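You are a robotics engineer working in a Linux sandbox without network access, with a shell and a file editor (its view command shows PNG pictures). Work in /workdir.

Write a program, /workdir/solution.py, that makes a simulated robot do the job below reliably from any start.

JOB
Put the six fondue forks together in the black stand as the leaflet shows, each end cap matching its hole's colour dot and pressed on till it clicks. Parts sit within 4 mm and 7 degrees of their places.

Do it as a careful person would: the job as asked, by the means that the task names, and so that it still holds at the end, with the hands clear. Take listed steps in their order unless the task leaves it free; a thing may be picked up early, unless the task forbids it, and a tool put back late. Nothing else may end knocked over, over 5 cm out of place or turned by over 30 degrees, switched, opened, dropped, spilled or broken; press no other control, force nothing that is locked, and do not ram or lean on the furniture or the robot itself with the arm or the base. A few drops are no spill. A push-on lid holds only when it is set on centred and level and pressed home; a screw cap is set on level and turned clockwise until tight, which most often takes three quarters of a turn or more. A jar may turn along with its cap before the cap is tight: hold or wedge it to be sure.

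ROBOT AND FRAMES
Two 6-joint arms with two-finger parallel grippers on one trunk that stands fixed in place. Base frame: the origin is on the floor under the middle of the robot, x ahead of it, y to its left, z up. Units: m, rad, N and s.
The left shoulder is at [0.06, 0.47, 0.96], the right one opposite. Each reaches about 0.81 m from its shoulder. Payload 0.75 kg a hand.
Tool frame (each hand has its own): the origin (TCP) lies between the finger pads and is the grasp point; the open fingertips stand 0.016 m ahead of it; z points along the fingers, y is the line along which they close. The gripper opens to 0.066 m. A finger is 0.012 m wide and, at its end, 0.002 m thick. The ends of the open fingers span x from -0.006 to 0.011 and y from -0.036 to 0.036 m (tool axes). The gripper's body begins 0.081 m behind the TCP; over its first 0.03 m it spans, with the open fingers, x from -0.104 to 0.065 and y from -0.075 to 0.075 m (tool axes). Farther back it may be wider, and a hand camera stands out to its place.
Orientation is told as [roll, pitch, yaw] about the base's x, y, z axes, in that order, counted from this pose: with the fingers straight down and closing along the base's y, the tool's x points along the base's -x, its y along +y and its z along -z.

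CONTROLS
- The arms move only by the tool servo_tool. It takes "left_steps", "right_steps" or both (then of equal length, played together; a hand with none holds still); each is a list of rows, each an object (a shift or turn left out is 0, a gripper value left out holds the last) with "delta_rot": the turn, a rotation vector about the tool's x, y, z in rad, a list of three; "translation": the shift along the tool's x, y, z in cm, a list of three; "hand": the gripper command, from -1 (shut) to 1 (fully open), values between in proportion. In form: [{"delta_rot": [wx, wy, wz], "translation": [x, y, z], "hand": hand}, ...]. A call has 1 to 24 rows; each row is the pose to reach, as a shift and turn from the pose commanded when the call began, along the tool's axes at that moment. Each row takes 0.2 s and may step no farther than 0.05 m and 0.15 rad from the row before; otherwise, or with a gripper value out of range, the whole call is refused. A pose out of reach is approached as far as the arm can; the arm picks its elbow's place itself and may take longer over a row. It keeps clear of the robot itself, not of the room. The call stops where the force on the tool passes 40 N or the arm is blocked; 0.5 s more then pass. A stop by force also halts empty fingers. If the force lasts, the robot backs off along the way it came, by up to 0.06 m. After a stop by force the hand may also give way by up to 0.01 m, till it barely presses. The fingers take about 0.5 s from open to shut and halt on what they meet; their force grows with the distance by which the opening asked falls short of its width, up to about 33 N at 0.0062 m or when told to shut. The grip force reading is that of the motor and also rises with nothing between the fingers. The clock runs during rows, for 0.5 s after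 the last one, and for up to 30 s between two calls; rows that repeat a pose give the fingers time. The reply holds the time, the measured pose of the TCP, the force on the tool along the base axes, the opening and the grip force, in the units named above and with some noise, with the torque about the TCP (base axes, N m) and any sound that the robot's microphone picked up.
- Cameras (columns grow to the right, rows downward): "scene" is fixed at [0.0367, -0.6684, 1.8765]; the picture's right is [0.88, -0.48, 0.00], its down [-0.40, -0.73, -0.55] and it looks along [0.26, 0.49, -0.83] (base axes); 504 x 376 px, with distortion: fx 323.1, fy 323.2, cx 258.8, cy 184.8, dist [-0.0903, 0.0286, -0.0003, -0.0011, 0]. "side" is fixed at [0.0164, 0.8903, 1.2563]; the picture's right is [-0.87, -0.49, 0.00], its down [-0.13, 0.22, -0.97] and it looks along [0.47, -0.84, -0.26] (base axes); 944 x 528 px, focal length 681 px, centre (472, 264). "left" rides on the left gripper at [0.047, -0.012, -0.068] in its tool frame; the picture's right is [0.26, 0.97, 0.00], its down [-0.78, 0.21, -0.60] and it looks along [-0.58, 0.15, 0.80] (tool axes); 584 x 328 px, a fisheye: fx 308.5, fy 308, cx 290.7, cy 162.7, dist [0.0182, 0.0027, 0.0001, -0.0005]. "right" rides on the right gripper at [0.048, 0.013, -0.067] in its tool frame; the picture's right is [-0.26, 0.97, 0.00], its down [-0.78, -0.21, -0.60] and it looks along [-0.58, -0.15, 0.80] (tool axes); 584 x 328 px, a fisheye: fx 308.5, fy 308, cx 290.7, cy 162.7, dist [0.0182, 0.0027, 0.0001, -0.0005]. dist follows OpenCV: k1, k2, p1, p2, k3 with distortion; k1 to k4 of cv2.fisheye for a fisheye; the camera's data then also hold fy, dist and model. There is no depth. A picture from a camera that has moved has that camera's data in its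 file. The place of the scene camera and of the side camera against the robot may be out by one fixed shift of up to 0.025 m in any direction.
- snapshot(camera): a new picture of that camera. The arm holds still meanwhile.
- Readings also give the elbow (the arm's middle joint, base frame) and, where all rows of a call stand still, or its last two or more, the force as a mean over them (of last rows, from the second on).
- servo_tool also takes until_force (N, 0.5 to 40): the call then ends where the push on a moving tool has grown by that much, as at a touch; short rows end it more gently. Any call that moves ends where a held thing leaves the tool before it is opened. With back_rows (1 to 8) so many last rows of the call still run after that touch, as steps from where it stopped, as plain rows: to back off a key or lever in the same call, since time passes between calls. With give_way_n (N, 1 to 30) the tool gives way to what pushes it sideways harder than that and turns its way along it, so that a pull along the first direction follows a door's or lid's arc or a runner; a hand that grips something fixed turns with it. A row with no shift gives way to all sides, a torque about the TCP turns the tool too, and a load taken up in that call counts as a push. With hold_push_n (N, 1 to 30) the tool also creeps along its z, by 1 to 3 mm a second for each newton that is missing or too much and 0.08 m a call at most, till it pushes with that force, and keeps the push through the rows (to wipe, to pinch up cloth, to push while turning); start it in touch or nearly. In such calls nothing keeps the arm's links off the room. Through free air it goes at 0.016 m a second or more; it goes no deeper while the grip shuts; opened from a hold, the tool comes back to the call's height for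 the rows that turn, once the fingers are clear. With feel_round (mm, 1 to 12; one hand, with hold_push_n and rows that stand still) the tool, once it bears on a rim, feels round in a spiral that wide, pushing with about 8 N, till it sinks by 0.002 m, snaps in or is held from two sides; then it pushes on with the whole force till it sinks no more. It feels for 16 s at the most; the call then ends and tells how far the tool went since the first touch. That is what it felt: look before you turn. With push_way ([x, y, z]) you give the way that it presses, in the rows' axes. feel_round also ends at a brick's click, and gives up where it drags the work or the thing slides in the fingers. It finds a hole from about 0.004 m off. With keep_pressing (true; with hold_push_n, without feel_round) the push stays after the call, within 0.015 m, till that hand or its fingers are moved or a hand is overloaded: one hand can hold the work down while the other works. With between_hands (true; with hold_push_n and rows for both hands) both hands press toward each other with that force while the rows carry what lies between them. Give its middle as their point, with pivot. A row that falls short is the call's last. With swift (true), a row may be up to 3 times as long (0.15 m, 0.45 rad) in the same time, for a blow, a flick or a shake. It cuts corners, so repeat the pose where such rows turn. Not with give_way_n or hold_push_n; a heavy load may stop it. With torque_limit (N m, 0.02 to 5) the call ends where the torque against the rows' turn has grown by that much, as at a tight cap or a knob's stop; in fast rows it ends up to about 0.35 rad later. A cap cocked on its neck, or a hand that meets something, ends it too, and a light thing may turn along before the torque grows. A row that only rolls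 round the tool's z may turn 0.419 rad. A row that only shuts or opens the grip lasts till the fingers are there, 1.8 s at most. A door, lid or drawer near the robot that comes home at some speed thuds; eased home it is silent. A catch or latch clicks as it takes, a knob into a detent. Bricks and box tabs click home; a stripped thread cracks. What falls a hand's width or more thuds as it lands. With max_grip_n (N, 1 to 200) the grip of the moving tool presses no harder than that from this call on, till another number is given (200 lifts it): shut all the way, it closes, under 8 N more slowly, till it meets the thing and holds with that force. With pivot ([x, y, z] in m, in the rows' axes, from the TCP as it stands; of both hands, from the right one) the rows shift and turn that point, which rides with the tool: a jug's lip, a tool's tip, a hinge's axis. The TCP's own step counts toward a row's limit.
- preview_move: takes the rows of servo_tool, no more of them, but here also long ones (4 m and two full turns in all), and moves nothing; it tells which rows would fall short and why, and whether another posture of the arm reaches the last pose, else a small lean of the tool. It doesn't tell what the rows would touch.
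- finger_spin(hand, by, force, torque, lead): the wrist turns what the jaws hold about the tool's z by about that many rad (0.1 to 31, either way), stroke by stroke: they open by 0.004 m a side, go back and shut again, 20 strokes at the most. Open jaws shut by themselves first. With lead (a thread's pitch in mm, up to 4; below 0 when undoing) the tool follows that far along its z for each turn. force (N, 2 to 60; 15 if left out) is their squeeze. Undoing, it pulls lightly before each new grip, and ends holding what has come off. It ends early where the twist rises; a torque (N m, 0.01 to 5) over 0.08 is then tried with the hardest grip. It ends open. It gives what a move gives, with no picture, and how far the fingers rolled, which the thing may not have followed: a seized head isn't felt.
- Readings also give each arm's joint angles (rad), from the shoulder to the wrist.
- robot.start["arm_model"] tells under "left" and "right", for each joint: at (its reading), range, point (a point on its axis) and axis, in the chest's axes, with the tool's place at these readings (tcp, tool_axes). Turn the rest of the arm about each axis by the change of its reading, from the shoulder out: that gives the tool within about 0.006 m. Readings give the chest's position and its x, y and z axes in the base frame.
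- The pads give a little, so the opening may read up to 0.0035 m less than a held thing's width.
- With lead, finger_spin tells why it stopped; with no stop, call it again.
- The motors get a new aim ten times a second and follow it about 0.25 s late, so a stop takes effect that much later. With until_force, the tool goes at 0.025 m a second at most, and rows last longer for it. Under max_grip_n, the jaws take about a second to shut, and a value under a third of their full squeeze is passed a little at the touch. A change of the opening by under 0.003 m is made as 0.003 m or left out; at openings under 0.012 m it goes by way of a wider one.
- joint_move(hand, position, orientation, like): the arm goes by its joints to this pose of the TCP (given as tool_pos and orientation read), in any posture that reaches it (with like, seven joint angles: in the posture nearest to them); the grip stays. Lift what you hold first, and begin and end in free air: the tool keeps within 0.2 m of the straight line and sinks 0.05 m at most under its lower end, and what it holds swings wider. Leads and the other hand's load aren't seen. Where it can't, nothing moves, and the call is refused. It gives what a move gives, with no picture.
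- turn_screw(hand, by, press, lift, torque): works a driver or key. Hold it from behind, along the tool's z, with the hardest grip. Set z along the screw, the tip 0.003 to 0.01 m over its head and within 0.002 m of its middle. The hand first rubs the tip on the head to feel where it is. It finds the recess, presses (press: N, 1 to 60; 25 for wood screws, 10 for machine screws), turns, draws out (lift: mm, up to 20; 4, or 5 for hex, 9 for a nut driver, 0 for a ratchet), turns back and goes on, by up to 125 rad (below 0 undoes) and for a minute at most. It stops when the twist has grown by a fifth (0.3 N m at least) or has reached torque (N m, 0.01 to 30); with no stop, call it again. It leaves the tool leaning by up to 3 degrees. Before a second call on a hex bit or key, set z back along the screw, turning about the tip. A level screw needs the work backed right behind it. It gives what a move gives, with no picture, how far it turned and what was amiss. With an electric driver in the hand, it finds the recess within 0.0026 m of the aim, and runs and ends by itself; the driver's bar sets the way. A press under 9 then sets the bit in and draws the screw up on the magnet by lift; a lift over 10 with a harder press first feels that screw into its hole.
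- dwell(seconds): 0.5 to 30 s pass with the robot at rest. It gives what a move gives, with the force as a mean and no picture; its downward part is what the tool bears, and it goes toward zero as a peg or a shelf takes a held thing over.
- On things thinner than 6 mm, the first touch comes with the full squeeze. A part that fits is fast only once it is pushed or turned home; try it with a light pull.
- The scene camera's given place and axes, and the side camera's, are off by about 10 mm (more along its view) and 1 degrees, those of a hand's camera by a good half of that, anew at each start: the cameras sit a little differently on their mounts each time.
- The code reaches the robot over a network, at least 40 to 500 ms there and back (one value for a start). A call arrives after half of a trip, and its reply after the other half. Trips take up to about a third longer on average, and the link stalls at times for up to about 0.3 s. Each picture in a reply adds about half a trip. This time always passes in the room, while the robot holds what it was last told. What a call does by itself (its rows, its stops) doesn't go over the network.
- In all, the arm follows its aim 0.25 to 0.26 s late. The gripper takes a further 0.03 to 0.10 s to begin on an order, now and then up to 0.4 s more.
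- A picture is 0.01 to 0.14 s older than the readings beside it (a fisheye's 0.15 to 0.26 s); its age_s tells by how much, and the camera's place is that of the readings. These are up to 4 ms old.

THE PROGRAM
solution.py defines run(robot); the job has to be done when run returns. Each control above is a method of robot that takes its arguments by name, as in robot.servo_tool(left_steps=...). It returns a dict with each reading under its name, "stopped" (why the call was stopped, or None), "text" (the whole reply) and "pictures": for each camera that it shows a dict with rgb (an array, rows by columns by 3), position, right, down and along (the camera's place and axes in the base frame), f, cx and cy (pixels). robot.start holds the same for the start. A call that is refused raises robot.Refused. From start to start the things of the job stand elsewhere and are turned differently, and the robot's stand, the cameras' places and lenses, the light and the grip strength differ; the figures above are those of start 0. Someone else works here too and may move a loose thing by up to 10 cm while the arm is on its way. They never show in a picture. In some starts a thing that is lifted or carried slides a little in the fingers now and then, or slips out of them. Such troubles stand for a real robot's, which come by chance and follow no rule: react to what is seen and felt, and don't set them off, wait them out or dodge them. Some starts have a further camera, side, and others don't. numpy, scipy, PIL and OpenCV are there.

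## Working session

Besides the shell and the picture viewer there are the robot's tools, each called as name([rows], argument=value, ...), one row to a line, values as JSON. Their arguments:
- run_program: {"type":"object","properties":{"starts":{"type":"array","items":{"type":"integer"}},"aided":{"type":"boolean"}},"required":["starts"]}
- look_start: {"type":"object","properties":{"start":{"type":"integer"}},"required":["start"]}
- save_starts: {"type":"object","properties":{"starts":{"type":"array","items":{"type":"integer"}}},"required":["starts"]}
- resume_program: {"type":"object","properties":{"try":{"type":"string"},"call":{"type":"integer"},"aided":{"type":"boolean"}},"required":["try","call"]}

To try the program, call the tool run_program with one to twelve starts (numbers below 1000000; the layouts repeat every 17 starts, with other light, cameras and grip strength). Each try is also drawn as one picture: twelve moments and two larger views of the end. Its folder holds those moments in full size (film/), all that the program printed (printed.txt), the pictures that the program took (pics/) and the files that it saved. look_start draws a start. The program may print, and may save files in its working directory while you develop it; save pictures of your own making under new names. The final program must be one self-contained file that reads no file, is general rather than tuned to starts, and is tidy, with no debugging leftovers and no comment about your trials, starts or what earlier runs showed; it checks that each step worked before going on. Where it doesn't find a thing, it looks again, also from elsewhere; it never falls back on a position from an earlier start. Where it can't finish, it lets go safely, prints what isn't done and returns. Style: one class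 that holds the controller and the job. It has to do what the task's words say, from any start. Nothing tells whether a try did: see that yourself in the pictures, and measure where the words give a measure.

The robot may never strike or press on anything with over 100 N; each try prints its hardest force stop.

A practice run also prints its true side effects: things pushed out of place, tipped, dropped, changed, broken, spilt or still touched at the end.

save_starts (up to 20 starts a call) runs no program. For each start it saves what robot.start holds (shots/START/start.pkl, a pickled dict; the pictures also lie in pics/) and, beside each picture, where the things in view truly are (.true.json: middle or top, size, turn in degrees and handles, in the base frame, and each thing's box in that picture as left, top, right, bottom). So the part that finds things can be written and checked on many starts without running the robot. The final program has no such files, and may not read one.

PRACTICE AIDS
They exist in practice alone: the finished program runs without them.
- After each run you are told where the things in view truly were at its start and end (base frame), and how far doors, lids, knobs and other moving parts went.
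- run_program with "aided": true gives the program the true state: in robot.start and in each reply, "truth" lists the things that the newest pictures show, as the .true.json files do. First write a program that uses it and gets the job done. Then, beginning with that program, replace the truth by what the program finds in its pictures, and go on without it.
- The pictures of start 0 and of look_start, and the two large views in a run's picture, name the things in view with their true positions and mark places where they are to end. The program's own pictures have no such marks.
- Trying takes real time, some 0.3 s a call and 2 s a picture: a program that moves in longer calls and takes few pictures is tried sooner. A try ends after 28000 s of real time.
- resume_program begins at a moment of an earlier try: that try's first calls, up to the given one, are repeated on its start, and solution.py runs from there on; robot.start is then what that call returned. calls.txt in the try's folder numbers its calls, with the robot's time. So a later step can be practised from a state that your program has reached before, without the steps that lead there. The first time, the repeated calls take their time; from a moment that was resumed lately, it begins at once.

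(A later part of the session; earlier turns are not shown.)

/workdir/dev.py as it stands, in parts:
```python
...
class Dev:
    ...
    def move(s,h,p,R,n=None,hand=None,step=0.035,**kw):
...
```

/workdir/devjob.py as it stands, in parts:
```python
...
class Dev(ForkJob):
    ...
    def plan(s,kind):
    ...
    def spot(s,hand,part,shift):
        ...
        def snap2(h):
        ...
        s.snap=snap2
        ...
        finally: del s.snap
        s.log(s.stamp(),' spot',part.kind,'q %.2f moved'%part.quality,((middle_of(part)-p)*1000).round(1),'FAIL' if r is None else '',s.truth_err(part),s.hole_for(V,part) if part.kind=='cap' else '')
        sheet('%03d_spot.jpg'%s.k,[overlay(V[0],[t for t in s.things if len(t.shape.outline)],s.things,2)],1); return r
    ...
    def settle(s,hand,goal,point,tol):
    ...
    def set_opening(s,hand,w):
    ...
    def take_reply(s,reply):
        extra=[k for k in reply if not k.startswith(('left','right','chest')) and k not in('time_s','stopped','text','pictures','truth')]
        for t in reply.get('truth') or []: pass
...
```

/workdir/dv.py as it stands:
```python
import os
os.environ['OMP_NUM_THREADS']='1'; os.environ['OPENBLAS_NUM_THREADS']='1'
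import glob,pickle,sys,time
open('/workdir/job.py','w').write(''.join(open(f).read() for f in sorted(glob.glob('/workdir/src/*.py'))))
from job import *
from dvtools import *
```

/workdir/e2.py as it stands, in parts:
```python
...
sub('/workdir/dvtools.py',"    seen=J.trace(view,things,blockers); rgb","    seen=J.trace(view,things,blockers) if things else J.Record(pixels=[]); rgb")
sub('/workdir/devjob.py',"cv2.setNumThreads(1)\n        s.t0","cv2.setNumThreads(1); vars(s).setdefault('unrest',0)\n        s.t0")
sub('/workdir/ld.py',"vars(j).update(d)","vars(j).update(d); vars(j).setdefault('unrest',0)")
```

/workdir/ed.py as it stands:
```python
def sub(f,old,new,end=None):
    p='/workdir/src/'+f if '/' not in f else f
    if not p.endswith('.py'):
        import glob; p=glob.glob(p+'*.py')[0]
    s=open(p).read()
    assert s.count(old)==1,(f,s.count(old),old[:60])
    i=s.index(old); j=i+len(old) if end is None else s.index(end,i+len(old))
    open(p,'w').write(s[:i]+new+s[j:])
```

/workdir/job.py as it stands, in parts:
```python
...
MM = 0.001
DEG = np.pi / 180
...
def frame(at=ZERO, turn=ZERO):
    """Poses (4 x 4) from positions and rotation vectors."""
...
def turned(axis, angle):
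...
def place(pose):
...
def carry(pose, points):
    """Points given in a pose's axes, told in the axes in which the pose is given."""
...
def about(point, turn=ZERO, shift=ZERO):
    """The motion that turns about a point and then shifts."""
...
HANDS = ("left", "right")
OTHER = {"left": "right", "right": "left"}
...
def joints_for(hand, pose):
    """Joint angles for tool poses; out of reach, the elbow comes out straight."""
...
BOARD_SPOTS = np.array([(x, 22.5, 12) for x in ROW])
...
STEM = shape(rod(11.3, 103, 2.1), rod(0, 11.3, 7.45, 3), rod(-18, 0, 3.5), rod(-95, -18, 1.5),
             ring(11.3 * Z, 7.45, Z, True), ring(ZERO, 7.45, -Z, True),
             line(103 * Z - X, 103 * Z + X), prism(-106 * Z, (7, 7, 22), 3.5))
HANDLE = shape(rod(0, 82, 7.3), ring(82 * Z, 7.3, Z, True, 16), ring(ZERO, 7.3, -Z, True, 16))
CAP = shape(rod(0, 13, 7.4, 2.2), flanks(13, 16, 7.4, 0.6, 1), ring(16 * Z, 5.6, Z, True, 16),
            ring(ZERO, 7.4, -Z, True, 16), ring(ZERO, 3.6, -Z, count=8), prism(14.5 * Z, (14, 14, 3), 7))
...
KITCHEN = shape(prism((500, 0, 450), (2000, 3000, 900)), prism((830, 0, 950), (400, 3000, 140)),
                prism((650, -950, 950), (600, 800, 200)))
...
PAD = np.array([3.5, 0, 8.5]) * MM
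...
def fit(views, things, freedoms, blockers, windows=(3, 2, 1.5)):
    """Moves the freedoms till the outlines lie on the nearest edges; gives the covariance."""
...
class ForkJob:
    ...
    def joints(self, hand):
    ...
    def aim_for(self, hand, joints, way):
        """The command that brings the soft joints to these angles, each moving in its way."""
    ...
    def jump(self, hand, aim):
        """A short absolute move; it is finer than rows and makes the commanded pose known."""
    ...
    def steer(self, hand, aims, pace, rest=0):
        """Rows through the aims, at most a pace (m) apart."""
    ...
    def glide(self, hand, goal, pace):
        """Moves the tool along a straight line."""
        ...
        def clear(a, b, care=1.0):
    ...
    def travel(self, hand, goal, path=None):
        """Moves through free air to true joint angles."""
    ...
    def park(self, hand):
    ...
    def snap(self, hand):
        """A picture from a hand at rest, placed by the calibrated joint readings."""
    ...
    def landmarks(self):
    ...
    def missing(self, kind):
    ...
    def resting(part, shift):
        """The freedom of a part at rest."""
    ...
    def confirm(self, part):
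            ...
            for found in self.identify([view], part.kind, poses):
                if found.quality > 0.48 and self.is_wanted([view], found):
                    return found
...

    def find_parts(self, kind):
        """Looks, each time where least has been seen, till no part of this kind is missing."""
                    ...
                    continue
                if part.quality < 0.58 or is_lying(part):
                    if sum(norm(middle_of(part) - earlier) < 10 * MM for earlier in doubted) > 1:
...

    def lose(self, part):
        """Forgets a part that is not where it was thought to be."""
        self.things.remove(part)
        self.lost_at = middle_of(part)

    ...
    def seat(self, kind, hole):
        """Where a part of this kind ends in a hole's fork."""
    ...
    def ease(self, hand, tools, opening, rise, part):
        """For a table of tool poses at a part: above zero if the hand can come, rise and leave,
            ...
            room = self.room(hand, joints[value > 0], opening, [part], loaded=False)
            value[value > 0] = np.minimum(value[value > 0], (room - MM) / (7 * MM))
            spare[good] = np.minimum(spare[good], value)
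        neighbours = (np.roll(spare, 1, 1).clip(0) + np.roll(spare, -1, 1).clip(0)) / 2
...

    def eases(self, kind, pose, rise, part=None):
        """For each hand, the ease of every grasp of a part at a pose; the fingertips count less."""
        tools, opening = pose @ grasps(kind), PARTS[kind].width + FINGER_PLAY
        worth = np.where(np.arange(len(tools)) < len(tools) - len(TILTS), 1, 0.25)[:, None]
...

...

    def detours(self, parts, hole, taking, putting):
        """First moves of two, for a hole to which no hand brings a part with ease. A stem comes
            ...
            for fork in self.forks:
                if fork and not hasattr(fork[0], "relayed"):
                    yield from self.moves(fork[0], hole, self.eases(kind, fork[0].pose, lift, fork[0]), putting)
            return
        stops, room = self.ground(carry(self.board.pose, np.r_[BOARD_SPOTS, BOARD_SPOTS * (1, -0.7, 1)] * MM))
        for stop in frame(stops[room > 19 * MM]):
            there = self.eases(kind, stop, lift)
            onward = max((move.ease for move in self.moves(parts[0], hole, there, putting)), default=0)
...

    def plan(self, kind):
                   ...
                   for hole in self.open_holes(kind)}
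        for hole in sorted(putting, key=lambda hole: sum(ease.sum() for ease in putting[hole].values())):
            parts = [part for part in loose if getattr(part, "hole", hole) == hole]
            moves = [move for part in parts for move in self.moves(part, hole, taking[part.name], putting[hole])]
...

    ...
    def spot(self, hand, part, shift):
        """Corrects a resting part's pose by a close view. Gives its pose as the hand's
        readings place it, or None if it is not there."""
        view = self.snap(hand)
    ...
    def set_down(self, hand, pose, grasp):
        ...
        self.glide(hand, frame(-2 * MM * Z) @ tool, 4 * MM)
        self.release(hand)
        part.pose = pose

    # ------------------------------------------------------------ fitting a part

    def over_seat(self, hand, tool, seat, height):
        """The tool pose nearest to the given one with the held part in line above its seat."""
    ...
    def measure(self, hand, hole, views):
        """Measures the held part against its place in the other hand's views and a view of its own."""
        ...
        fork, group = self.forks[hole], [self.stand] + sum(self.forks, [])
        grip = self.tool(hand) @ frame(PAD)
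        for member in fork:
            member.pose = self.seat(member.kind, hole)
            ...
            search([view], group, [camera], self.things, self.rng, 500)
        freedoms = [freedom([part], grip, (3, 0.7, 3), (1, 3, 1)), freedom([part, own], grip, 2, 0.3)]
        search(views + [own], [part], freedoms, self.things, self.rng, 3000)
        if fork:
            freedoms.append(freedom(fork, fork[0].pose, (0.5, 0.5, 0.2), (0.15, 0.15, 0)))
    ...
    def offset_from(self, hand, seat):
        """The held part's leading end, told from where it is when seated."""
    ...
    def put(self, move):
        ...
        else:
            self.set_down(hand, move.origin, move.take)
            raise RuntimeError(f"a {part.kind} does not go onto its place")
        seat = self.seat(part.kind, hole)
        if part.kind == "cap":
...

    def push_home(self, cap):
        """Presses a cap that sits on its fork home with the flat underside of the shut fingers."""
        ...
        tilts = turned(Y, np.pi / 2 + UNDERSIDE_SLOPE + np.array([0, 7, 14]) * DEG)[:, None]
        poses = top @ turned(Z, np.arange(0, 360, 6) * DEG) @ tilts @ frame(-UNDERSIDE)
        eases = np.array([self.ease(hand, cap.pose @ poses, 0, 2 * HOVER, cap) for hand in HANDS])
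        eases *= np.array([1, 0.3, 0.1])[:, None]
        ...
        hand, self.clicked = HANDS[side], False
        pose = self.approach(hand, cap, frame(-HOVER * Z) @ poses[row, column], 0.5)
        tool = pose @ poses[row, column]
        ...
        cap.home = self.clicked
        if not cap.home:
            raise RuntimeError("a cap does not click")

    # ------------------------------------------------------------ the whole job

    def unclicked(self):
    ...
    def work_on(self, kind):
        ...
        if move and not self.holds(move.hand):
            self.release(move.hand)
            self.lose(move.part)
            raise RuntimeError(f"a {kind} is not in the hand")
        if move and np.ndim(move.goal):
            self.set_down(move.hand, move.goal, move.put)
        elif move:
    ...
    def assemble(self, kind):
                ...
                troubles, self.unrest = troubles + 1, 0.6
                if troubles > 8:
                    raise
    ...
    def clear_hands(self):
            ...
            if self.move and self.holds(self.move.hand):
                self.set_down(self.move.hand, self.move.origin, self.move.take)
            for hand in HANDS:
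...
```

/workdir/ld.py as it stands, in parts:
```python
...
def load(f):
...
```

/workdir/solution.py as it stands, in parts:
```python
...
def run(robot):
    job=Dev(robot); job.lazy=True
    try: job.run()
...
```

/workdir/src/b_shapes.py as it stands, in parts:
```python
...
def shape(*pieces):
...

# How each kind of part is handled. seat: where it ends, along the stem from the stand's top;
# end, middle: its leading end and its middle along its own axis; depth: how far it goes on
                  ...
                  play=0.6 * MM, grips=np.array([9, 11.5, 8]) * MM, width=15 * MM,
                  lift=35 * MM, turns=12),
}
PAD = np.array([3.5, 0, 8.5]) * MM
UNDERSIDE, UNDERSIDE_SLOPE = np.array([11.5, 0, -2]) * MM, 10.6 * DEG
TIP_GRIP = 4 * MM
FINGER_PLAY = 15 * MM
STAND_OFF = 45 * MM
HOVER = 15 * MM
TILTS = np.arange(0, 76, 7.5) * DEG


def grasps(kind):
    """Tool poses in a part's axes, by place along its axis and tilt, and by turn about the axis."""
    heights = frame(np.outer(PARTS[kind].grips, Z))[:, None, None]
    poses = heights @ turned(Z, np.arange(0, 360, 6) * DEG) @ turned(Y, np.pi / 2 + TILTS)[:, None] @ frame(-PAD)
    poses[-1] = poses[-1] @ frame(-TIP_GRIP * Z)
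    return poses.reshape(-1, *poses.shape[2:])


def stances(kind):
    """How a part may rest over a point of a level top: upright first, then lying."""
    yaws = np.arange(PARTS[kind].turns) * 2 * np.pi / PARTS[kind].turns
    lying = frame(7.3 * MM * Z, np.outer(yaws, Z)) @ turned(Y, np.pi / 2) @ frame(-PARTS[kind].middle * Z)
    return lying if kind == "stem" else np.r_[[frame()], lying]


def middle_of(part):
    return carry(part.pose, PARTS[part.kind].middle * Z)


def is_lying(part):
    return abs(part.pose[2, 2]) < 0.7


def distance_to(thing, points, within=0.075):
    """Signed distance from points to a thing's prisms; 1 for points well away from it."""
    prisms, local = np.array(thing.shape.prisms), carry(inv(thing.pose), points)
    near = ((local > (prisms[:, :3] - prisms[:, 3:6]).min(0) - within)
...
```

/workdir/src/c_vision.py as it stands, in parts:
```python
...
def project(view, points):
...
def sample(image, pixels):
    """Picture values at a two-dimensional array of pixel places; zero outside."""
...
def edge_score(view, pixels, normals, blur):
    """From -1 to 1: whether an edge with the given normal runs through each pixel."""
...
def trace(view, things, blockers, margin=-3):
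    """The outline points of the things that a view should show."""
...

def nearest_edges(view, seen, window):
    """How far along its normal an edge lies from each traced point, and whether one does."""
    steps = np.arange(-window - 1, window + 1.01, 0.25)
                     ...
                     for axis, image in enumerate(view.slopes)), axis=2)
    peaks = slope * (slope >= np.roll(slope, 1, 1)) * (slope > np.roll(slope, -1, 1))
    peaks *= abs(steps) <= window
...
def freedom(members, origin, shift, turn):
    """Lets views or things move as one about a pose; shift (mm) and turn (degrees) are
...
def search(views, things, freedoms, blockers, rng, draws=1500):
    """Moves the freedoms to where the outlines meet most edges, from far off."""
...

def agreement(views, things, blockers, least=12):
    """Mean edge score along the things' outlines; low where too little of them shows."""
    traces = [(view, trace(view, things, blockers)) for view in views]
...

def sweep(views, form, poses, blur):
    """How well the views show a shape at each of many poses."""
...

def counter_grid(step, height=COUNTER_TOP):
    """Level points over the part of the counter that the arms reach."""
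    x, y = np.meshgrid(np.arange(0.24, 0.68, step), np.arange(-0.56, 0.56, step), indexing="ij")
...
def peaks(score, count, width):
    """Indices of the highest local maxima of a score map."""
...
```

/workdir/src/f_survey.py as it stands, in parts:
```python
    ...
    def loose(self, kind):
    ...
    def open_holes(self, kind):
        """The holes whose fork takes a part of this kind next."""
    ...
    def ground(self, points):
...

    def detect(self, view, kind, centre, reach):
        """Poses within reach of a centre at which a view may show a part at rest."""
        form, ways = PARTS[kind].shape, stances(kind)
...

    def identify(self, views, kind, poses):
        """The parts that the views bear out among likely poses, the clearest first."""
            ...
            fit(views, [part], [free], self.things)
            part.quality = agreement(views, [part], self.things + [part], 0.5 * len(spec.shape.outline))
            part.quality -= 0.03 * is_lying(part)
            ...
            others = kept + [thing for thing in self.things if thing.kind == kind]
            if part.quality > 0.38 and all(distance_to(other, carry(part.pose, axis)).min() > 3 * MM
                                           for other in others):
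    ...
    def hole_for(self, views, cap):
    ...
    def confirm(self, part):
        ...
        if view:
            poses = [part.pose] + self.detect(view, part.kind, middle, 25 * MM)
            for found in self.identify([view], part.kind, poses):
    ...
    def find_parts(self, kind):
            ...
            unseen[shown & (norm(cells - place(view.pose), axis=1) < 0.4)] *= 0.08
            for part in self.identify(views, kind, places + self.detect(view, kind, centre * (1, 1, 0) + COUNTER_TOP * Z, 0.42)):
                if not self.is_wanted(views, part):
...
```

View /workdir/t.jpg

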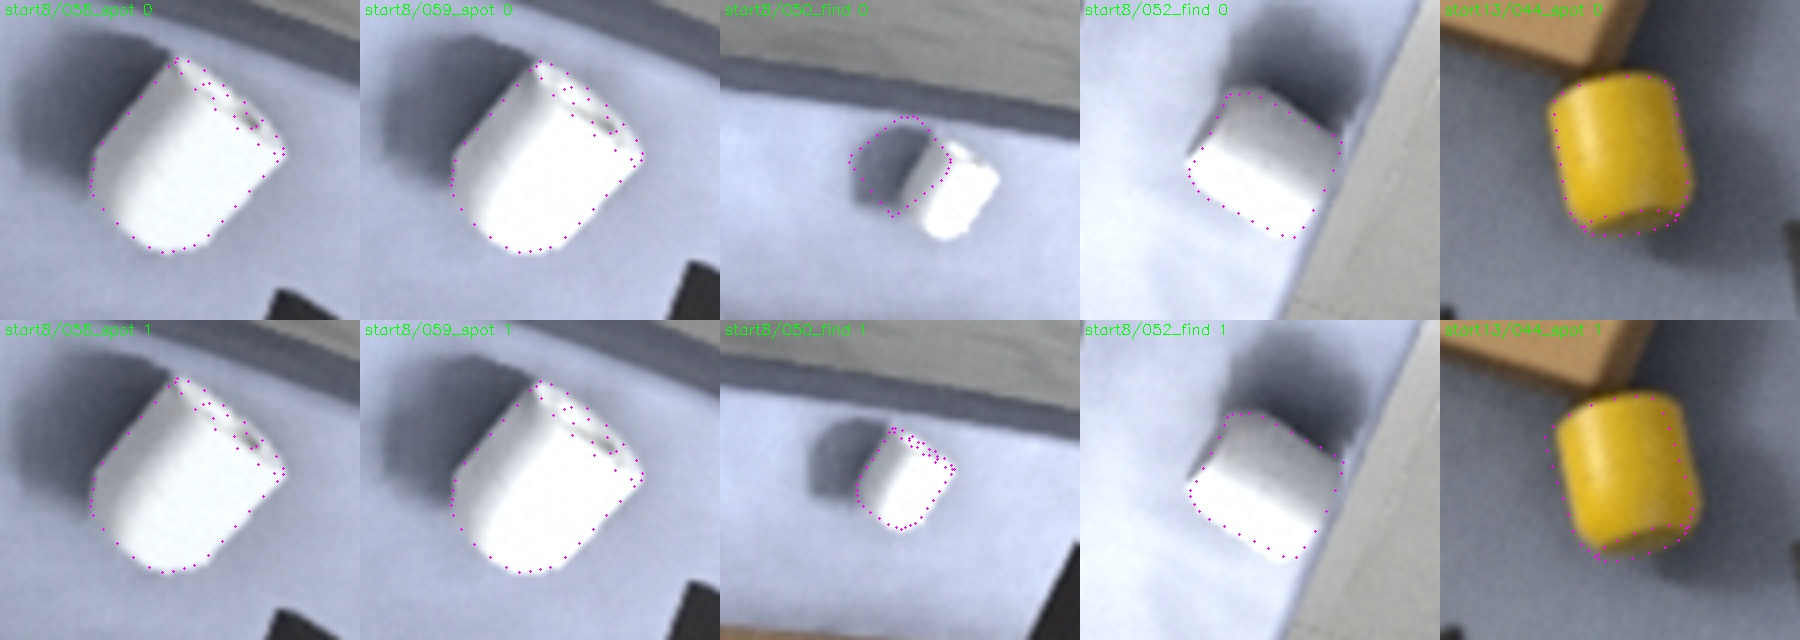

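```bash
cd /workdir && cat > e3.py <<'E'
from ed import sub
sub('c_','''def nearest_edges(view, seen, window):
''','''def slopes_across(view, seen, steps):
    """How steeply the picture changes at some steps along each traced point's normal."""
    pixels = seen.pixels[:, None] + seen.normals[:, None] * steps[:, None]
    return norm(sum(sample(image, pixels) * seen.normals[:, axis, None, None]
                    for axis, image in enumerate(view.slopes)), axis=2)


def nearest_edges(view, seen, window):
    """How far along its normal an edge lies from each traced point, and whether one does."""
    steps = np.arange(-window - 1, window + 1.01, 0.25)
    slope = slopes_across(view, seen, steps)
''',end='    peaks = slope *')
sub('c_','''def agreement(views, things, blockers, least=12):
''','''def agreement(views, things, blockers, least=12, crisp=False):
    """Mean edge score along the things' outlines; low where too little of them shows.
    With crisp, edges as soft as a shadow's count less."""
    total = count = 0
    for view in views:
        seen = trace(view, things, blockers)
        if len(seen.points):
            score = edge_score(view, seen.pixels[None], seen.normals, 0.7)[0]
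            if crisp:
                slope = slopes_across(view, seen, np.array([-3, -1, 0, 1, 3]))
                softness = np.minimum(slope[:, 0], slope[:, 4]) / (slope[:, 1:4].max(1) + 1e-3)
                score *= np.clip(1.4 - 2 * softness, 0, 1)
            total, count = total + score.sum(), count + len(score)
    return total / max(least, count)


''',end='def sweep')
sub('c_','''def counter_grid(step, height=COUNTER_TOP):
''','''def level_grid(centre, reach, step):
    """Level points in a square round a centre."""
    steps = np.arange(-reach, reach + step / 2, step)
    return centre + steps[:, None, None] * X + steps[:, None] * Y


def counter_grid(step, height=COUNTER_TOP):
''')
sub('f_','''    def detect(self, view, kind, centre, reach):
''','''    def detect(self, view, kind, grid, count):
        """Poses over a level grid at which a view may show a part at rest: for each of
        the likeliest places, the best of each group of stances."""
        form, ways, step = PARTS[kind].shape, stances(kind), norm(grid[0, 1] - grid[0, 0])
        grid, room = self.ground(grid)
        near = (room > 2 * MM) & (norm(grid - place(view.pose), axis=2) < 0.5)
        near &= sample(view.free, project(view, grid)) > 0
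        score, poses = np.zeros(near.shape), []
        for way in ways[::2] if near.any() else ():
            score[near] = np.maximum(score[near], sweep([view], form, frame(grid[near]) @ way, 2))
        for top in peaks(score, count, 5):
            if near[top]:
                close = frame(self.ground(level_grid(grid[top], 1.2 * step, 0.4 * step))[0].reshape(-1, 1, 3)) @ ways
                scores = sweep([view], form, close, 1)
                groups = [[0], *np.array_split(np.arange(1, len(ways)), 4)]
                best = [group[scores[:, group].max(0).argmax()] for group in groups]
                poses += [close[scores[:, way].argmax(), way] for way in best
                          if way == 0 or scores[:, way].max() > 0.7 * scores.max()]
        return poses

''',end='    def identify')
sub('f_','0.5 * len(spec.shape.outline))','0.5 * len(spec.shape.outline), True)')
sub('f_','self.detect(view, part.kind, middle, 25 * MM)','self.detect(view, part.kind, level_grid(middle, 24 * MM, 2 * MM), 4)')
sub('f_','self.detect(view, kind, centre * (1, 1, 0) + COUNTER_TOP * Z, 0.42)','self.detect(view, kind, counter_grid(5 * MM), 12)')
sub('b_','lift=35 * MM, turns=12)','lift=35 * MM, turns=24)')
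E
python3 e3.py; cat > t24.py <<'E'
from ld import *
import glob,time
out=[]
for run in sys.argv[1:]:
    true=None
    for f in sorted(glob.glob('runs/%s/w*.pkl'%run)):
        j,_=load(f)
        if len(j.loose('cap'))==6: true=[(middle_of(c),c.pose[:3,2],c.hole) for c in j.loose('cap')]; break
    if true is None: continue
    if run=='015_start8': true=[t if t[2]!=4 else (np.array([.293,.261,.907]),np.array([.94,-.34,0]),4) for t in true]
    for f in sorted(glob.glob('runs/%s/*_find.pkl'%run)):
        j,a=load(f)
        if a.kind!='cap' or len(j.open_holes('cap'))<6: continue
        j.things=[t for t in j.things if t.kind!='cap']; v=a.views[-1]; t=time.time()
        close=len(a.poses) and place(a.poses[0])[2]<1.0
        grid=level_grid(carry(a.poses[0],8*MM*Z),24*MM,2*MM) if close else counter_grid(5*MM)
        R=j.identify(a.views,'cap',j.detect(v,'cap',grid,4 if close else 12)); s=''
        for p in R:
            d=[norm(middle_of(p)-t[0]) for t in true]; k=np.argmin(d); h=j.hole_for(a.views,p)
            ok='T' if d[k]<.006 and p.pose[:3,2]@true[k][1]>.9 else 'W' if d[k]<.006 else 'F'
            s+=' %s%s%.2f/%.2f(%s%s)'%(ok,'L' if is_lying(p) else '',p.quality,agreement(a.views,[p],j.things+[p],29),h,'' if ok!='T' or h==true[k][2] else '!%d'%true[k][2])
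        print(f[5:-9],'close' if close else 'n%d'%len(a.views),'%.0fs'%(time.time()-t),s,flush=True)
E
sed -i 's/part.quality > 0.38 and all/part.quality > 0.3 and all/' src/f_survey.py; python3 -c "import dv"
(python3 t24.py 015_start8 015_start2 015_start6 014_start13 014_start5 > o1.txt &  python3 t24.py 015_start7 015_start10 015_start11 013_start0 013_start3 013_start9 > o2.txt; wait); cat o1.txt o2.txt
```

```text
015_start8/050 n1 5s  T0.81/0.81(5) T0.75/0.77(0) F0.49/0.50(4) FL0.46/0.41(5) TL0.44/0.44(4) FL0.40/0.43(5) FL0.37/0.36(4) FL0.34/0.48(4)
015_start8/051 close 1s  FL0.35/0.38(None) FL0.33/0.30(4)
015_start8/052 close 1s  TL0.51/0.54(4)
015_start8/053 n2 6s  T0.81/0.81(5) T0.75/0.78(1) T0.70/0.70(3) T0.64/0.65(2) FL0.34/0.31(5) FL0.34/0.35(4) FL0.32/0.47(4)
015_start2/052 n1 5s  T0.76/0.77(5) T0.75/0.76(3) WL0.62/0.68(0) T0.60/0.67(1) FL0.58/0.63(4) T0.56/0.57(4) FL0.51/0.55(4) FL0.50/0.57(4) F0.37/0.35(1)
015_start2/053 close 1s  FL0.35/0.34(4)
015_start2/054 close 1s  FL0.30/0.36(4)
015_start2/055 close 1s  FL0.39/0.44(4) FL0.36/0.37(4)
015_start2/056 close 1s 
015_start2/057 n2 5s  T0.74/0.75(3) T0.62/0.65(0) T0.57/0.65(1)
015_start2/058 n3 5s  T0.73/0.72(5) T0.72/0.71(3) T0.68/0.69(2) T0.44/0.50(4)
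015_start2/059 close 1s  T0.75/0.76(4)
015_start6/037 n1 4s  T0.72/0.76(4) T0.72/0.72(5) T0.70/0.70(3) T0.69/0.69(0) T0.61/0.59(1) FL0.46/0.53(4) FL0.40/0.43(4) FL0.35/0.37(None) FL0.31/0.28(1)
015_start6/038 close 1s  T0.78/0.78(3)
015_start6/039 close 1s  T0.84/0.86(1)
015_start6/040 n2 5s  T0.74/0.75(3) T0.73/0.73(0) T0.73/0.73(5) T0.68/0.70(4) T0.61/0.61(2) T0.61/0.63(1) FL0.33/0.33(4)
014_start13/037 n1 4s  T0.79/0.79(5) T0.77/0.77(0) T0.63/0.65(4) T0.61/0.65(2) WL0.61/0.68(3) TL0.60/0.72(1) FL0.54/0.64(4) FL0.39/0.47(4) FL0.36/0.36(4)
014_start13/038 close 1s  TL0.60/0.75(1) FL0.31/0.35(1)
014_start13/040 n1 4s  WL0.72/0.75(5) F0.70/0.70(0) TL0.66/0.74(1) WL0.64/0.67(2) F0.47/0.47(4) F0.46/0.59(4) FL0.42/0.45(4) FL0.41/0.44(4) FL0.37/0.39(4) FL0.34/0.41(4)
014_start5/037 n1 4s  T0.83/0.83(5) T0.74/0.74(2) T0.74/0.74(0) T0.66/0.67(4) T0.64/0.65(3) FL0.56/0.59(4) WL0.52/0.55(1) FL0.52/0.57(4) FL0.46/0.50(4) F0.34/0.30(4)
014_start5/038 close 1s  T0.81/0.84(1)
015_start7/046 n1 5s  T0.76/0.77(2) T0.72/0.72(0) WL0.67/0.70(3) T0.67/0.67(4) T0.56/0.61(1) FL0.33/0.33(4) FL0.33/0.34(4) F0.32/0.41(1)
015_start7/047 close 1s  T0.82/0.82(3)
015_start7/048 n2 6s  T0.66/0.66(5) FL0.48/0.58(4) T0.48/0.51(2) FL0.47/0.47(4) T0.46/0.50(0) FL0.43/0.57(4) T0.42/0.42(4) FL0.32/0.34(4)
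015_start10/045 n1 4s  T0.68/0.70(4) T0.66/0.66(1) T0.65/0.67(3) T0.62/0.65(0) FL0.45/0.44(4) FL0.31/0.29(4) FL0.30/0.24(4)
015_start10/046 close 1s  T0.81/0.82(1)
015_start10/047 n2 5s  T0.69/0.69(5) T0.69/0.75(2) T0.67/0.68(4) T0.65/0.67(0) T0.65/0.69(3) FL0.38/0.37(5)
015_start11/052 n1 5s  T0.77/0.77(0) T0.75/0.76(3) T0.75/0.75(2) T0.72/0.71(5) T0.71/0.72(4) T0.64/0.66(1) F0.46/0.45(4)
```

```bash
cd /workdir && cat > t25.py <<'E'
from ld import *
import glob,collections
Q=collections.defaultdict(list)
for f in sorted(glob.glob('runs/015_start*/*_spot.pkl')+glob.glob('runs/014_start13/*_spot.pkl')):
    j,a=load(f); v=a.view; part=a.part; was=any(t.name==part.name for t in j.things)
    j.things=[part if t.name==part.name else t for t in j.things]
    j.snap=lambda h:v
    j.spot(a.hand,part,a.shift)
    q=agreement([v],[part],j.things,crisp=True); Q[part.kind,a.shift].append(q)
    if q<.42: print(f,part.kind,a.shift,'%.2f %.2f'%(q,part.quality))
for k,q in Q.items(): print(k,len(q),np.percentile(q,[0,5,25,50,100]))
E
time python3 t25.py
```

```text
runs/014_start13/039_spot.pkl cap 3 0.12 0.12
runs/015_start10/054_spot.pkl cap 0.5 0.41 0.44
runs/015_start10/058_spot.pkl cap 0.5 0.38 0.37
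runs/015_start11/001_spot.pkl stem 3 0.37 0.79
runs/015_start11/060_spot.pkl cap 0.5 0.31 0.37
runs/015_start11/061_spot.pkl cap 0.5 0.34 0.37
runs/015_start2/063_spot.pkl cap 0.5 0.36 0.35
runs/015_start2/064_spot.pkl cap 0.5 0.40 0.41
runs/015_start6/048_spot.pkl cap 0.5 0.36 0.35
runs/015_start6/049_spot.pkl cap 0.5 0.38 0.34
runs/015_start7/051_spot.pkl cap 1 0.37 0.38
runs/015_start7/052_spot.pkl cap 0.5 0.31 0.34
runs/015_start7/053_spot.pkl cap 0.5 0.32 0.36
runs/015_start8/058_spot.pkl cap 3 0.33 0.46
runs/015_start8/059_spot.pkl cap 3 0.28 0.40
runs/015_start8/062_spot.pkl cap 0.5 0.30 0.40
('stem', 3) 61 [0.37 0.59 0.69 0.74 0.91]
('stem', 1) 61 [0.55 0.59 0.71 0.74 0.83]
('handle', 3) 42 [0.58 0.6  0.71 0.78 0.92]
('handle', 1) 42 [0.59 0.64 0.81 0.92 0.95]
('cap', 3) 37 [0.12 0.32 0.59 0.67 0.83]
('cap', 1) 32 [0.37 0.52 0.58 0.66 0.81]
('cap', 0.5) 19 [0.3  0.31 0.35 0.4  0.71]
real	0m38.382s
user	0m36.678s
sys	0m1.250s
```

```bash
cd /workdir && grep -h "PLAN" runs/01[345]*/log.txt | grep -E "\-> \[" | cut -c1-150; cat > e3.py <<'E'
from ed import sub
sub('b_','''# How each kind of part is handled.''','''PAD = np.array([3.5, 0, 8.5]) * MM
UNDERSIDE, UNDERSIDE_SLOPE = np.array([11.5, 0, -2]) * MM, 10.6 * DEG
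STAND_OFF = 45 * MM
HOVER = 15 * MM
YAWS = turned(Z, np.arange(0, 360, 6) * DEG)


def grip(along, steepest=75, back=0, aside=0, play=15, worth=1):
    """A way to hold a part: tool poses in the part's axes, by tilt and by turn about its axis.
    The pads lie this far along the axis, drawn back and aside, and open by play more than its width."""
    tilts = turned(Y, (90 + np.arange(0, steepest + 1, 7.5)) * DEG)[:, None]
    poses = frame(along * MM * Z) @ YAWS @ tilts @ frame(-PAD - (aside * X + back * Z) * MM)
    return Record(poses=poses, play=play * MM, worth=worth)


# How each kind of part is handled. seat: where it ends, along the stem from the stand's top;
# end, middle: its leading end and its middle along its own axis; depth: how far it goes on
# or in; bite: from how far on it counts as entered; play: how far off centre it may start;
# width: its thickness where it is held; lift: how far it is first raised; turns: directions
# tried for it lying; stops: places on the board where it may be stood for a while.
PARTS = {
    "stem": Record(shape=STEM, seat=0, end=-117 * MM, middle=-7 * MM, depth=117 * MM, bite=5 * MM,
                   play=1 * MM, width=4.2 * MM, lift=130 * MM, turns=72,
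                   grips=[grip(50), grip(70), grip(88), grip(40, back=4, worth=0.25)]),
    "handle": Record(shape=HANDLE, seat=11.3 * MM, end=0, middle=41 * MM, depth=91.7 * MM, bite=5 * MM,
                     play=0.6 * MM, width=15 * MM, lift=35 * MM, turns=36, stops=BOARD_SPOTS - 14 * Y,
                     grips=[grip(45), grip(60), grip(72), grip(50, back=4, worth=0.25)]),
    "cap": Record(shape=CAP, seat=94.3 * MM, end=0, middle=8 * MM, depth=8.7 * MM, bite=3 * MM,
                  play=0.6 * MM, width=15 * MM, lift=18 * MM, turns=24, stops=BOARD_SPOTS - 38 * Y,
                  grips=[grip(9, 135), grip(11.5, 135), grip(8, 135, back=4, play=11, worth=0.25),
                         *(grip(11.5, 135, 3, aside, 9, 0.15) for aside in (-2, 2))]),
}


''',end='def stances')
sub('g_','''            value[value > 0] = np.minimum(value[value > 0], (room - MM) / (7 * MM))
''','''            value[value > 0] = np.minimum(value[value > 0], np.interp(room / MM, (-1.5, 1.5, 8), (0, 0.07, 1)))
''')
sub('g_','''        """For each hand, the ease of every grasp of a part at a pose; the fingertips count less."""
''','''        """For each hand and grip, the ease of every grasp of a part at a pose."""
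        spec = PARTS[kind]
        return {hand: [way.worth * self.ease(hand, pose @ way.poses, spec.width + way.play, rise, part)
                       for way in spec.grips] for hand in HANDS}

    @staticmethod
    def moves(part, goal, taking, putting):
        """For each hand and grip that can, the easiest way to bring a part to a goal (a hole or a pose)."""
        spec = PARTS[part.kind]
        for hand in HANDS:
            for way, first, second in zip(spec.grips, taking[hand], putting[hand]):
                both = np.minimum(first.max(1), second.max(1))
                both += 0.05 * both * (first.mean(1) + second.mean(1))
                row = both.argmax()
                if both[row] > 0:
                    yield Record(ease=both[row], hand=hand, part=part, origin=part.pose, goal=goal,
                                 opening=spec.width + way.play, take=way.poses[row, first[row].argmax()],
                                 put=way.poses[row, second[row].argmax()])

    def stops(self, kind):
        """Free poses on the board at which a part may be stood."""
        points, room = self.ground(carry(self.board.pose, PARTS[kind].stops * MM))
        return frame(points[room > 19 * MM])

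''',end='    def detours')
sub('g_','''        stops, room = self.ground(carry(self.board.pose, np.r_[BOARD_SPOTS, BOARD_SPOTS * (1, -0.7, 1)] * MM))
        for stop in frame(stops[room > 19 * MM]):
''','''        for stop in self.stops(kind):
''')
sub('g_','''        for hole in sorted(putting, key=lambda hole: sum(ease.sum() for ease in putting[hole].values())):
''','''        for hole in sorted(putting, key=lambda hole: np.sum(list(putting[hole].values()))):
''')
sub('g_','''        """Corrects a resting part's pose by a close view. Gives its pose as the hand's
''','''        """Corrects a resting part's pose by a close view and rates how clearly it shows.
        Gives its pose as the hand's readings place it."""
        view = self.snap(hand)
        before, near = view.pose, [thing for thing in self.landmarks() if thing is not part]
        freedoms = [freedom([view], view.pose, 1.5, 0.2), self.resting(part, shift)]
        search([view], near, freedoms[:1], self.things, self.rng, 500)
        search([view], [part], freedoms[1:], self.things, self.rng, 500)
        fit([view], near + [part], freedoms, self.things)
        part.quality = agreement([view], [part], self.things, crisp=part.kind == "cap")
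        if part.kind == "cap" and self.hole_for([view], part) not in (part.hole, None):
            part.quality = 0
        return before @ inv(view.pose) @ part.pose

    def expect(self, part):
        """Gives up a part that did not show where it was thought to be."""
        if part.quality < 0.4:
            self.lose(part)
            raise RuntimeError(f"a {part.kind} is not where it should be")

    def approach(self, hand, part, grasp, opening, shift):
        """Brings the open hand before a part; gives the part's pose as spot does."""
        self.park(OTHER[hand])
        self.set_opening(hand, opening)
        stand_off = part.pose @ grasp @ frame(-STAND_OFF * Z)
        self.travel(hand, joints_for(hand, stand_off))
        self.settle(hand, stand_off, PAD, 2.5 * MM)
        return self.spot(hand, part, shift)

    def holds(self, hand):
        return self.opening(hand) > max(0.3 * MM, PARTS[self.arms[hand].held.kind].width - 5 * MM)

    def take(self, move):
        """Grips a part and lifts it clear."""
        hand, part, arm = move.hand, move.part, self.arms[move.hand]
        tool = self.approach(hand, part, move.take, move.opening, 3) @ move.take
        self.expect(part)
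        self.glide(hand, tool, 10 * MM)
        self.settle(hand, tool, PAD, 0.8 * MM)
        self.jump(hand, self.aim_for(hand, self.joints(hand), 0))
        self.set_opening(hand, 0)
        part.relayed = self.unseat(part)
        arm.held, arm.in_hand, self.move = part, inv(move.take), move
        if self.holds(hand):
            self.glide(hand, frame(PARTS[part.kind].lift * Z) @ self.tool(hand), 8 * MM)

    def release(self, move):
        """Eases off, lets go and draws the fingers back."""
        hand = move.hand
        self.steer(hand, [self.aim_for(hand, self.joints(hand), 0)], 6 * MM, rest=1)
        self.arms[hand].held = self.move = None
        self.set_opening(hand, move.opening)
        self.glide(hand, self.tool(hand) @ frame(-STAND_OFF * Z), 10 * MM)

    def set_down(self, move, pose, grasp):
        """Rests the held part at a pose."""
        hand, part = move.hand, move.part
        tool = self.over_seat(hand, pose @ grasp, pose, 0)
        above = frame(PARTS[part.kind].lift * Z) @ tool
        self.travel(hand, joints_for(hand, above))
        self.settle(hand, above, PAD, MM)
        self.glide(hand, frame(-2 * MM * Z) @ tool, 4 * MM)
        self.release(move)
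        part.pose = pose

    def put_back(self, move):
        """Rests the held part where it was taken; a handle beside its peg."""
        pose = move.origin
        if move.part.kind == "handle" and pose[2, 2] > 0.7:
            pose = min(self.stops("handle"), key=lambda stop: norm(place(stop) - place(pose)), default=pose)
        self.set_down(move, pose, move.take)

''',end='    # ------------------------------------------------------------ fitting a part')
sub('g_','''if fork and not hasattr(fork[0], "relayed"):''','''if fork and not getattr(fork[0], "relayed", False):''')
sub('g_','''            self.set_down(hand, move.origin, move.take)
            raise RuntimeError(f"a {part.kind} does not go onto its place")
''','''            if part.kind != "stem":
                self.put_back(move)
                self.lose(part)
            raise RuntimeError(f"a {part.kind} does not go onto its place")
''')
sub('g_','''        self.release(hand)
        part.pose = seat
        if self.spot(hand, part, 1) is None:
''','''        self.release(move)
        part.pose = seat
        if part.kind != "cap":
            self.spot(hand, part, 1)
            self.expect(part)
        part.pose, self.unrest = seat, 0
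        self.forks[hole].append(part)

''',end='    def push_home')
sub('g_','''        poses = top @ turned(Z, np.arange(0, 360, 6) * DEG) @ tilts @ frame(-UNDERSIDE)
''','''        poses = top @ YAWS @ tilts @ frame(-UNDERSIDE)
''')
sub('g_','''frame(-HOVER * Z) @ poses[row, column], 0.5)''','''frame(-HOVER * Z) @ poses[row, column], 30 * MM, 0.5)''')
sub('g_','''        if not cap.home:
            raise RuntimeError("a cap does not click")
''','''        if not cap.home:
            if self.unrest:
                self.lose(cap)
            raise RuntimeError("a cap does not click")
''')
sub('g_','''            self.release(move.hand)
''','''            self.release(move)
''')
sub('g_','self.set_down(move.hand, move.goal, move.put)','self.set_down(move, move.goal, move.put)')
sub('g_','self.set_down(self.move.hand, self.move.origin, self.move.take)','self.put_back(self.move)')
sub('g_','if troubles > 8:','if troubles > 12:')
sub('f_','''    def lose(self, part):
        """Forgets a part that is not where it was thought to be."""
''','''    def unseat(self, part):
        """Takes a part off its fork's list; gives whether it was on one."""
        forks = [fork for fork in self.forks if part in fork]
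        for fork in forks:
            fork.remove(part)
        return bool(forks)

    def lose(self, part):
        """Forgets a part that is not where it was thought to be."""
        self.unseat(part)
''')
sub('f_','0.5 * len(spec.shape.outline), True)','0.5 * len(spec.shape.outline), kind == "cap")')
sub('f_','part.quality > 0.3 and all','part.quality > 0.35 and all')
sub('f_','found.quality > 0.48','found.quality > 0.45')
sub('f_','if part.quality < 0.58 or is_lying(part):','if part.quality < 0.58 or is_lying(part) or self.unrest:')
sub('g_','''        freedoms = [freedom([part], grip, (3, 0.7, 3), (1, 3, 1)), freedom([part, own], grip, 2, 0.3)]
        search(views + [own], [part], freedoms, self.things, self.rng, 3000)
''','''        guess, tries = (part.pose, own.pose), []
        for slips in ((1,), (3, 1), (5, 2, 1)):
            part.pose, own.pose = guess
            for slip in slips:
                freedoms = [freedom([part], pads, (3 * slip, 0.7, 3 * slip), (1, 3 * slip, 1)),
                            freedom([part, own], pads, 2, 0.3)]
                search(views + [own], [part], freedoms, self.things, self.rng, 3000)
            quality = agreement(views + [own], [part], self.things, len(part.shape.outline))
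            tries.append((quality - 0.02 * slips[0], part.pose, own.pose, freedoms))
        _, part.pose, own.pose, freedoms = max(tries, key=lambda attempt: attempt[0])
''')
sub('g_','        grip = self.tool(hand) @ frame(PAD)\n','        pads = self.tool(hand) @ frame(PAD)\n')
sub('/workdir/devjob.py',"'FAIL' if r is None else ''","'FAIL' if part.quality<.4 else ''")
sub('/workdir/devjob.py',"'pictures','truth')]","'pictures','truth','stops so far')]")
E
python3 e3.py; python3 -c "import dv"; cat > t26.py <<'E'
from ld import *
import glob,time
j,_=load('runs/015_start7/w44.pkl'); j.unrest=0
print([(c.hole,middle_of(c)*1000) for c in j.loose('cap')],j.open_holes('cap'))
for c in j.loose('cap'):
    t=time.time(); j.unexplored.shape=KITCHEN
    tk=j.eases('cap',c.pose,PARTS['cap'].lift,c); print(c.hole,{h:[round(float(e.max()),3) for e in E] for h,E in tk.items()},time.time()-t)
t=time.time(); m=j.plan('cap'); print(m.ease,m.hand,m.goal,np.arcsin(-m.take[2,2])/DEG,time.time()-t)
E
python3 t26.py
```

```text
[47 c581 1612s/1747s] PLAN cap left cap 779 [445. -34. 900.] -> [ 0.34 -0.02  0.91] ease 0.19 tilt 45 h 12
[40 c495 1147s/1274s] PLAN cap left cap 813 [495. 202. 900.] -> [0.4  0.2  0.91] ease 0.21 tilt 68 h 11
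[56 c695 1718s/1874s] PLAN cap right cap 858 [560. -48. 900.] -> [0.4  0.11 0.91] ease 0.18 tilt 38 h 12
[56 c697 1725s/1891s] PLAN cap right cap 858 [560. -48. 900.] -> [0.4  0.11 0.91] ease 0.18 tilt 38 h 12
[56 c698 1732s/1909s] PLAN cap right cap 858 [560. -48. 900.] -> [0.4  0.11 0.91] ease 0.18 tilt 38 h 12
[56 c699 1744s/1931s] PLAN cap right cap 858 [560. -48. 900.] -> [0.4  0.11 0.91] ease 0.18 tilt 38 h 12
[56 c700 1750s/1948s] PLAN cap right cap 858 [560. -48. 900.] -> [0.4  0.11 0.91] ease 0.18 tilt 38 h 12
[56 c701 1757s/1965s] PLAN cap right cap 858 [560. -48. 900.] -> [0.4  0.11 0.91] ease 0.18 tilt 38 h 12
[56 c702 1763s/1982s] PLAN cap right cap 858 [560. -48. 900.] -> [0.4  0.11 0.91] ease 0.18 tilt 38 h 12
[56 c703 1772s/2000s] PLAN cap right cap 858 [560. -48. 900.] -> [0.4  0.11 0.91] ease 0.18 tilt 38 h 12
[56 c704 1777s/2017s] PLAN cap right cap 858 [560. -48. 900.] -> [0.4  0.11 0.91] ease 0.18 tilt 38 h 12
[52 c647 1647s/1864s] PLAN cap left cap 976 [488. 164. 900.] -> [0.39 0.18 0.91] ease 0.20 tilt 60 h 12
[40 c484 1105s/1296s] PLAN cap left cap 768 [495. 200. 900.] -> [0.4  0.2  0.91] ease 0.21 tilt 68 h 11
[60 c708 1934s/2190s] PLAN cap left cap 960 [441. 120. 900.] -> [0.35 0.12 0.91] ease 0.20 tilt 60 h 12
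[(2, array([331.08, 231.24, 908.  ])), (1, array([499.98, -86.22, 908.  ])), (5, array([350.66, 114.9 , 953.81]))] [1, 2, 5]
2 {'left': [0.05, 0.055, 0.011, 0.018, 0.031], 'right': [0.0, 0.0, 0.0, 0.0, 0.0]} 0.7236001491546631
1 {'left': [0.0, 0.0, 0.0, 0.0, 0.0], 'right': [0.044, 0.235, 0.039, 0.054, 0.028]} 0.42428159713745117
5 {'left': [1.0, 1.0, 0.25, 0.15, 0.15], 'right': [1.0, 1.0, 0.25, 0.15, 0.15]} 2.591527223587036
0.039438166660906285 left [[1.   0.   0.   0.34]
 [0.   1.   0.   0.2 ]
 [0.   0.   1.   0.91]
 [0.   0.   0.   1.  ]] 74.99999999999997 16.632426500320435
```

```bash
cd /workdir && cat > e3.py <<'E'
from ed import sub
sub('g_','''        elif self.unclicked():
            self.push_home(self.unclicked()[0])
        elif self.missing(kind):
            self.find_parts(kind)
        else:
            self.take(self.plan(kind))
''','''        elif self.missing(kind):
            self.find_parts(kind)
        elif self.open_holes(kind):
            self.take(self.plan(kind))
        else:
            self.push_home(self.rng.choice(self.unclicked()))
''')
E
python3 e3.py; cat > t27.py <<'E'
from ld import *
import glob,time
rng=np.random.default_rng(int(sys.argv[1])); F=sorted(glob.glob('runs/015_start*/*_meas.pkl')); F=[F[i] for i in rng.choice(len(F),22,replace=False)]
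for f in F:
    res=[]
    for k in range(4):
        j,a=load(f); arm=j.arms[a.hand]; part=arm.held; j.snap=lambda h:a.own
        d=np.zeros(3) if k==0 else rng.uniform(-1,1,3)*(6,6,14)*(1 if k<3 else 1.6)
        arm.in_hand=about(PAD,d[2]*DEG*Y,np.array([d[0],0,d[1]])*MM)@arm.in_hand; part.pose=j.tool(a.hand)@arm.in_hand
        t=time.time(); j.measure(a.hand,a.hole,a.views); off=j.offset_from(a.hand,j.seat(part.kind,a.hole))*1000
        if k==0: base=off; res.append('%s q%.2f %.0fs'%(off.round(1),part.quality,time.time()-t))
        else: res.append('%s->%.1f/%.1f q%.2f'%(d.round().astype(int),norm((off-base)[:2]),(off-base)[2],part.quality))
    print(f[9:-9],part.kind,' | '.join(res),flush=True)
E
(python3 t27.py 1 > o1.txt & sleep 2; python3 t27.py 2 > o2.txt; wait); cat o1.txt o2.txt | sort -k2,2
```

```text
start6/043 cap [-2.1 -0.5 23.5] q0.52 1s | [2 4 3]->0.1/-0.2 q0.52 | [-3  4  0]->6.1/-0.7 q0.50 | [  0   5 -16]->0.2/0.4 q0.52
start10/031 handle [  2.2  -1.4 107. ] q0.78 1s | [ 6 -3  5]->0.1/-0.3 q0.78 | [ 1 -5 -6]->0.1/-0.0 q0.78 | [  8   5 -22]->0.3/-0.2 q0.78
start7/038 handle [  0.5   1.1 106.1] q0.81 1s | [ 5  0 -6]->0.1/-0.0 q0.81 | [-6  2  6]->0.1/0.0 q0.81 | [  6  -4 -13]->0.2/0.1 q0.81
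start10/025 stem [ -1.1  -0.8 131.9] q0.52 1s | [5 1 9]->0.1/0.1 q0.56 | [ 0  2 -5]->0.1/-0.0 q0.52 | [  0  -5 -18]->0.4/-0.0 q0.52
start11/014 stem [ -2.    2.  129.8] q0.44 1s | [-6  2 -1]->0.5/0.2 q0.45 | [ 5  4 -3]->0.5/0.1 q0.44 | [ 9  2 12]->0.5/0.2 q0.46
start11/023 stem [ -0.2  -1.4 128.4] q0.45 1s | [ 0  6 13]->0.3/0.0 q0.46 | [ 3  0 -6]->0.8/-0.0 q0.45 | [-7  9  1]->0.2/0.1 q0.45
start11/026 stem [  5.6   4.1 132.8] q0.55 1s | [-5  1  8]->0.2/0.1 q0.55 | [  1   5 -13]->0.2/0.2 q0.55 | [  1  -1 -20]->0.7/0.0 q0.55
start2/005 stem [ -0.1   0.8 128.2] q0.53 1s | [ 5  3 -5]->0.2/-0.2 q0.54 | [5 0 5]->0.5/-0.8 q0.53 | [ -8  -8 -13]->0.4/-0.7 q0.54
start2/017 stem [ -1.6  -2.3 135.5] q0.51 1s | [4 2 8]->2.5/-0.2 q0.51 | [-4  4 -9]->0.2/-0.0 q0.50 | [-8  7 16]->0.3/-0.1 q0.51
start6/002 stem [  2.6  -1.6 129.1] q0.51 1s | [ 5  2 10]->0.2/0.1 q0.51 | [ 2 -1  0]->0.6/0.0 q0.51 | [ 2  7 -3]->0.0/-0.0 q0.51
start6/011 stem [  0.8   2.2 126.9] q0.47 1s | [-1 -4 -9]->0.4/-0.1 q0.48 | [ -4   1 -11]->0.2/-0.0 q0.47 | [ -9   6 -18]->0.5/0.1 q0.47
start7/014 stem [  2.3   2.7 132.8] q0.44 1s | [-1  0  3]->0.1/0.0 q0.44 | [0 5 7]->0.0/0.0 q0.43 | [1 2 0]->0.0/0.0 q0.44Traceback (most recent call last):
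  File "/workdir/t27.py", line 10, in <module>
    t=time.time(); j.measure(a.hand,a.hole,a.views); off=j.offset_from(a.hand,j.seat(part.kind,a.hole))*1000
                   ~~~~~~~~~^^^^^^^^^^^^^^^^^^^^^^^
  File "/workdir/job.py", line 1478, in measure
    search([view], group, [camera], self.things, self.rng, 500)
    ~~~~~~^^^^^^^^^^^^^^^^^^^^^^^^^^^^^^^^^^^^^^^^^^^^^^^^^^^^^
  File "/workdir/job.py", line 470, in search
    traces = [(view, trace(view, things, blockers, 30)) for view in views]
                     ~~~~~^^^^^^^^^^^^^^^^^^^^^^^^^^^^
  File "/workdir/job.py", line 401, in trace
    outlines = [outline_from(thing.shape.outline, thing.pose, place(view.pose)) for thing in things]
                ~~~~~~~~~~~~^^^^^^^^^^^^^^^^^^^^^^^^^^^^^^^^^^^^^^^^^^^^^^^^^^^
  File "/workdir/job.py", line 386, in outline_from
    radial = (cosine * (x * X + y * Y) + np.sign(radius) * np.sqrt(1 - cosine ** 2) * (x * Y - y * X)) / reach
              ~~~~~~~^~~~~~~~~~~~~~~~~
ValueError: operands could not be broadcast together with shapes (52,0) (1,3) 
Traceback (most recent call last):
  File "/workdir/t27.py", line 10, in <module>
    t=time.time(); j.measure(a.hand,a.hole,a.views); off=j.offset_from(a.hand,j.seat(part.kind,a.hole))*1000
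                   ~~~~~~~~~^^^^^^^^^^^^^^^^^^^^^^^
  File "/workdir/job.py", line 1478, in measure
    search([view], group, [camera], self.things, self.rng, 500)
    ~~~~~~^^^^^^^^^^^^^^^^^^^^^^^^^^^^^^^^^^^^^^^^^^^^^^^^^^^^^
  File "/workdir/job.py", line 470, in search
    traces = [(view, trace(view, things, blockers, 30)) for view in views]
                     ~~~~~^^^^^^^^^^^^^^^^^^^^^^^^^^^^
  File "/workdir/job.py", line 401, in trace
    outlines = [outline_from(thing.shape.outline, thing.pose, place(view.pose)) for thing in things]
                ~~~~~~~~~~~~^^^^^^^^^^^^^^^^^^^^^^^^^^^^^^^^^^^^^^^^^^^^^^^^^^^
  File "/workdir/job.py", line 386, in outline_from
    radial = (cosine * (x * X + y * Y) + np.sign(radius) * np.sqrt(1 - cosine ** 2) * (x * Y - y * X)) / reach
              ~~~~~~~^~~~~~~~~~~~~~~~~
ValueError: operands could not be broadcast together with shapes (52,0) (1,3) 
```

```bash
cd /workdir && sed -i 's/; job.lazy=True//' solution.py && python3 -c "import dv" && cat solution.py && du -sh runs && df -h /workdir | tail -1
```

```text
import sys; sys.path.insert(0,'/workdir')
import os; os.environ['OMP_NUM_THREADS']='1'; os.environ['OPENBLAS_NUM_THREADS']='1'
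from devjob import *
import traceback
def run(robot):
    job=Dev(robot)
    try: job.run()
    except Exception: print(traceback.format_exc()[-500:])
    print(job.stamp())
4.5G	runs
/dev/vda        252G  6.2G   75G   8% /
```

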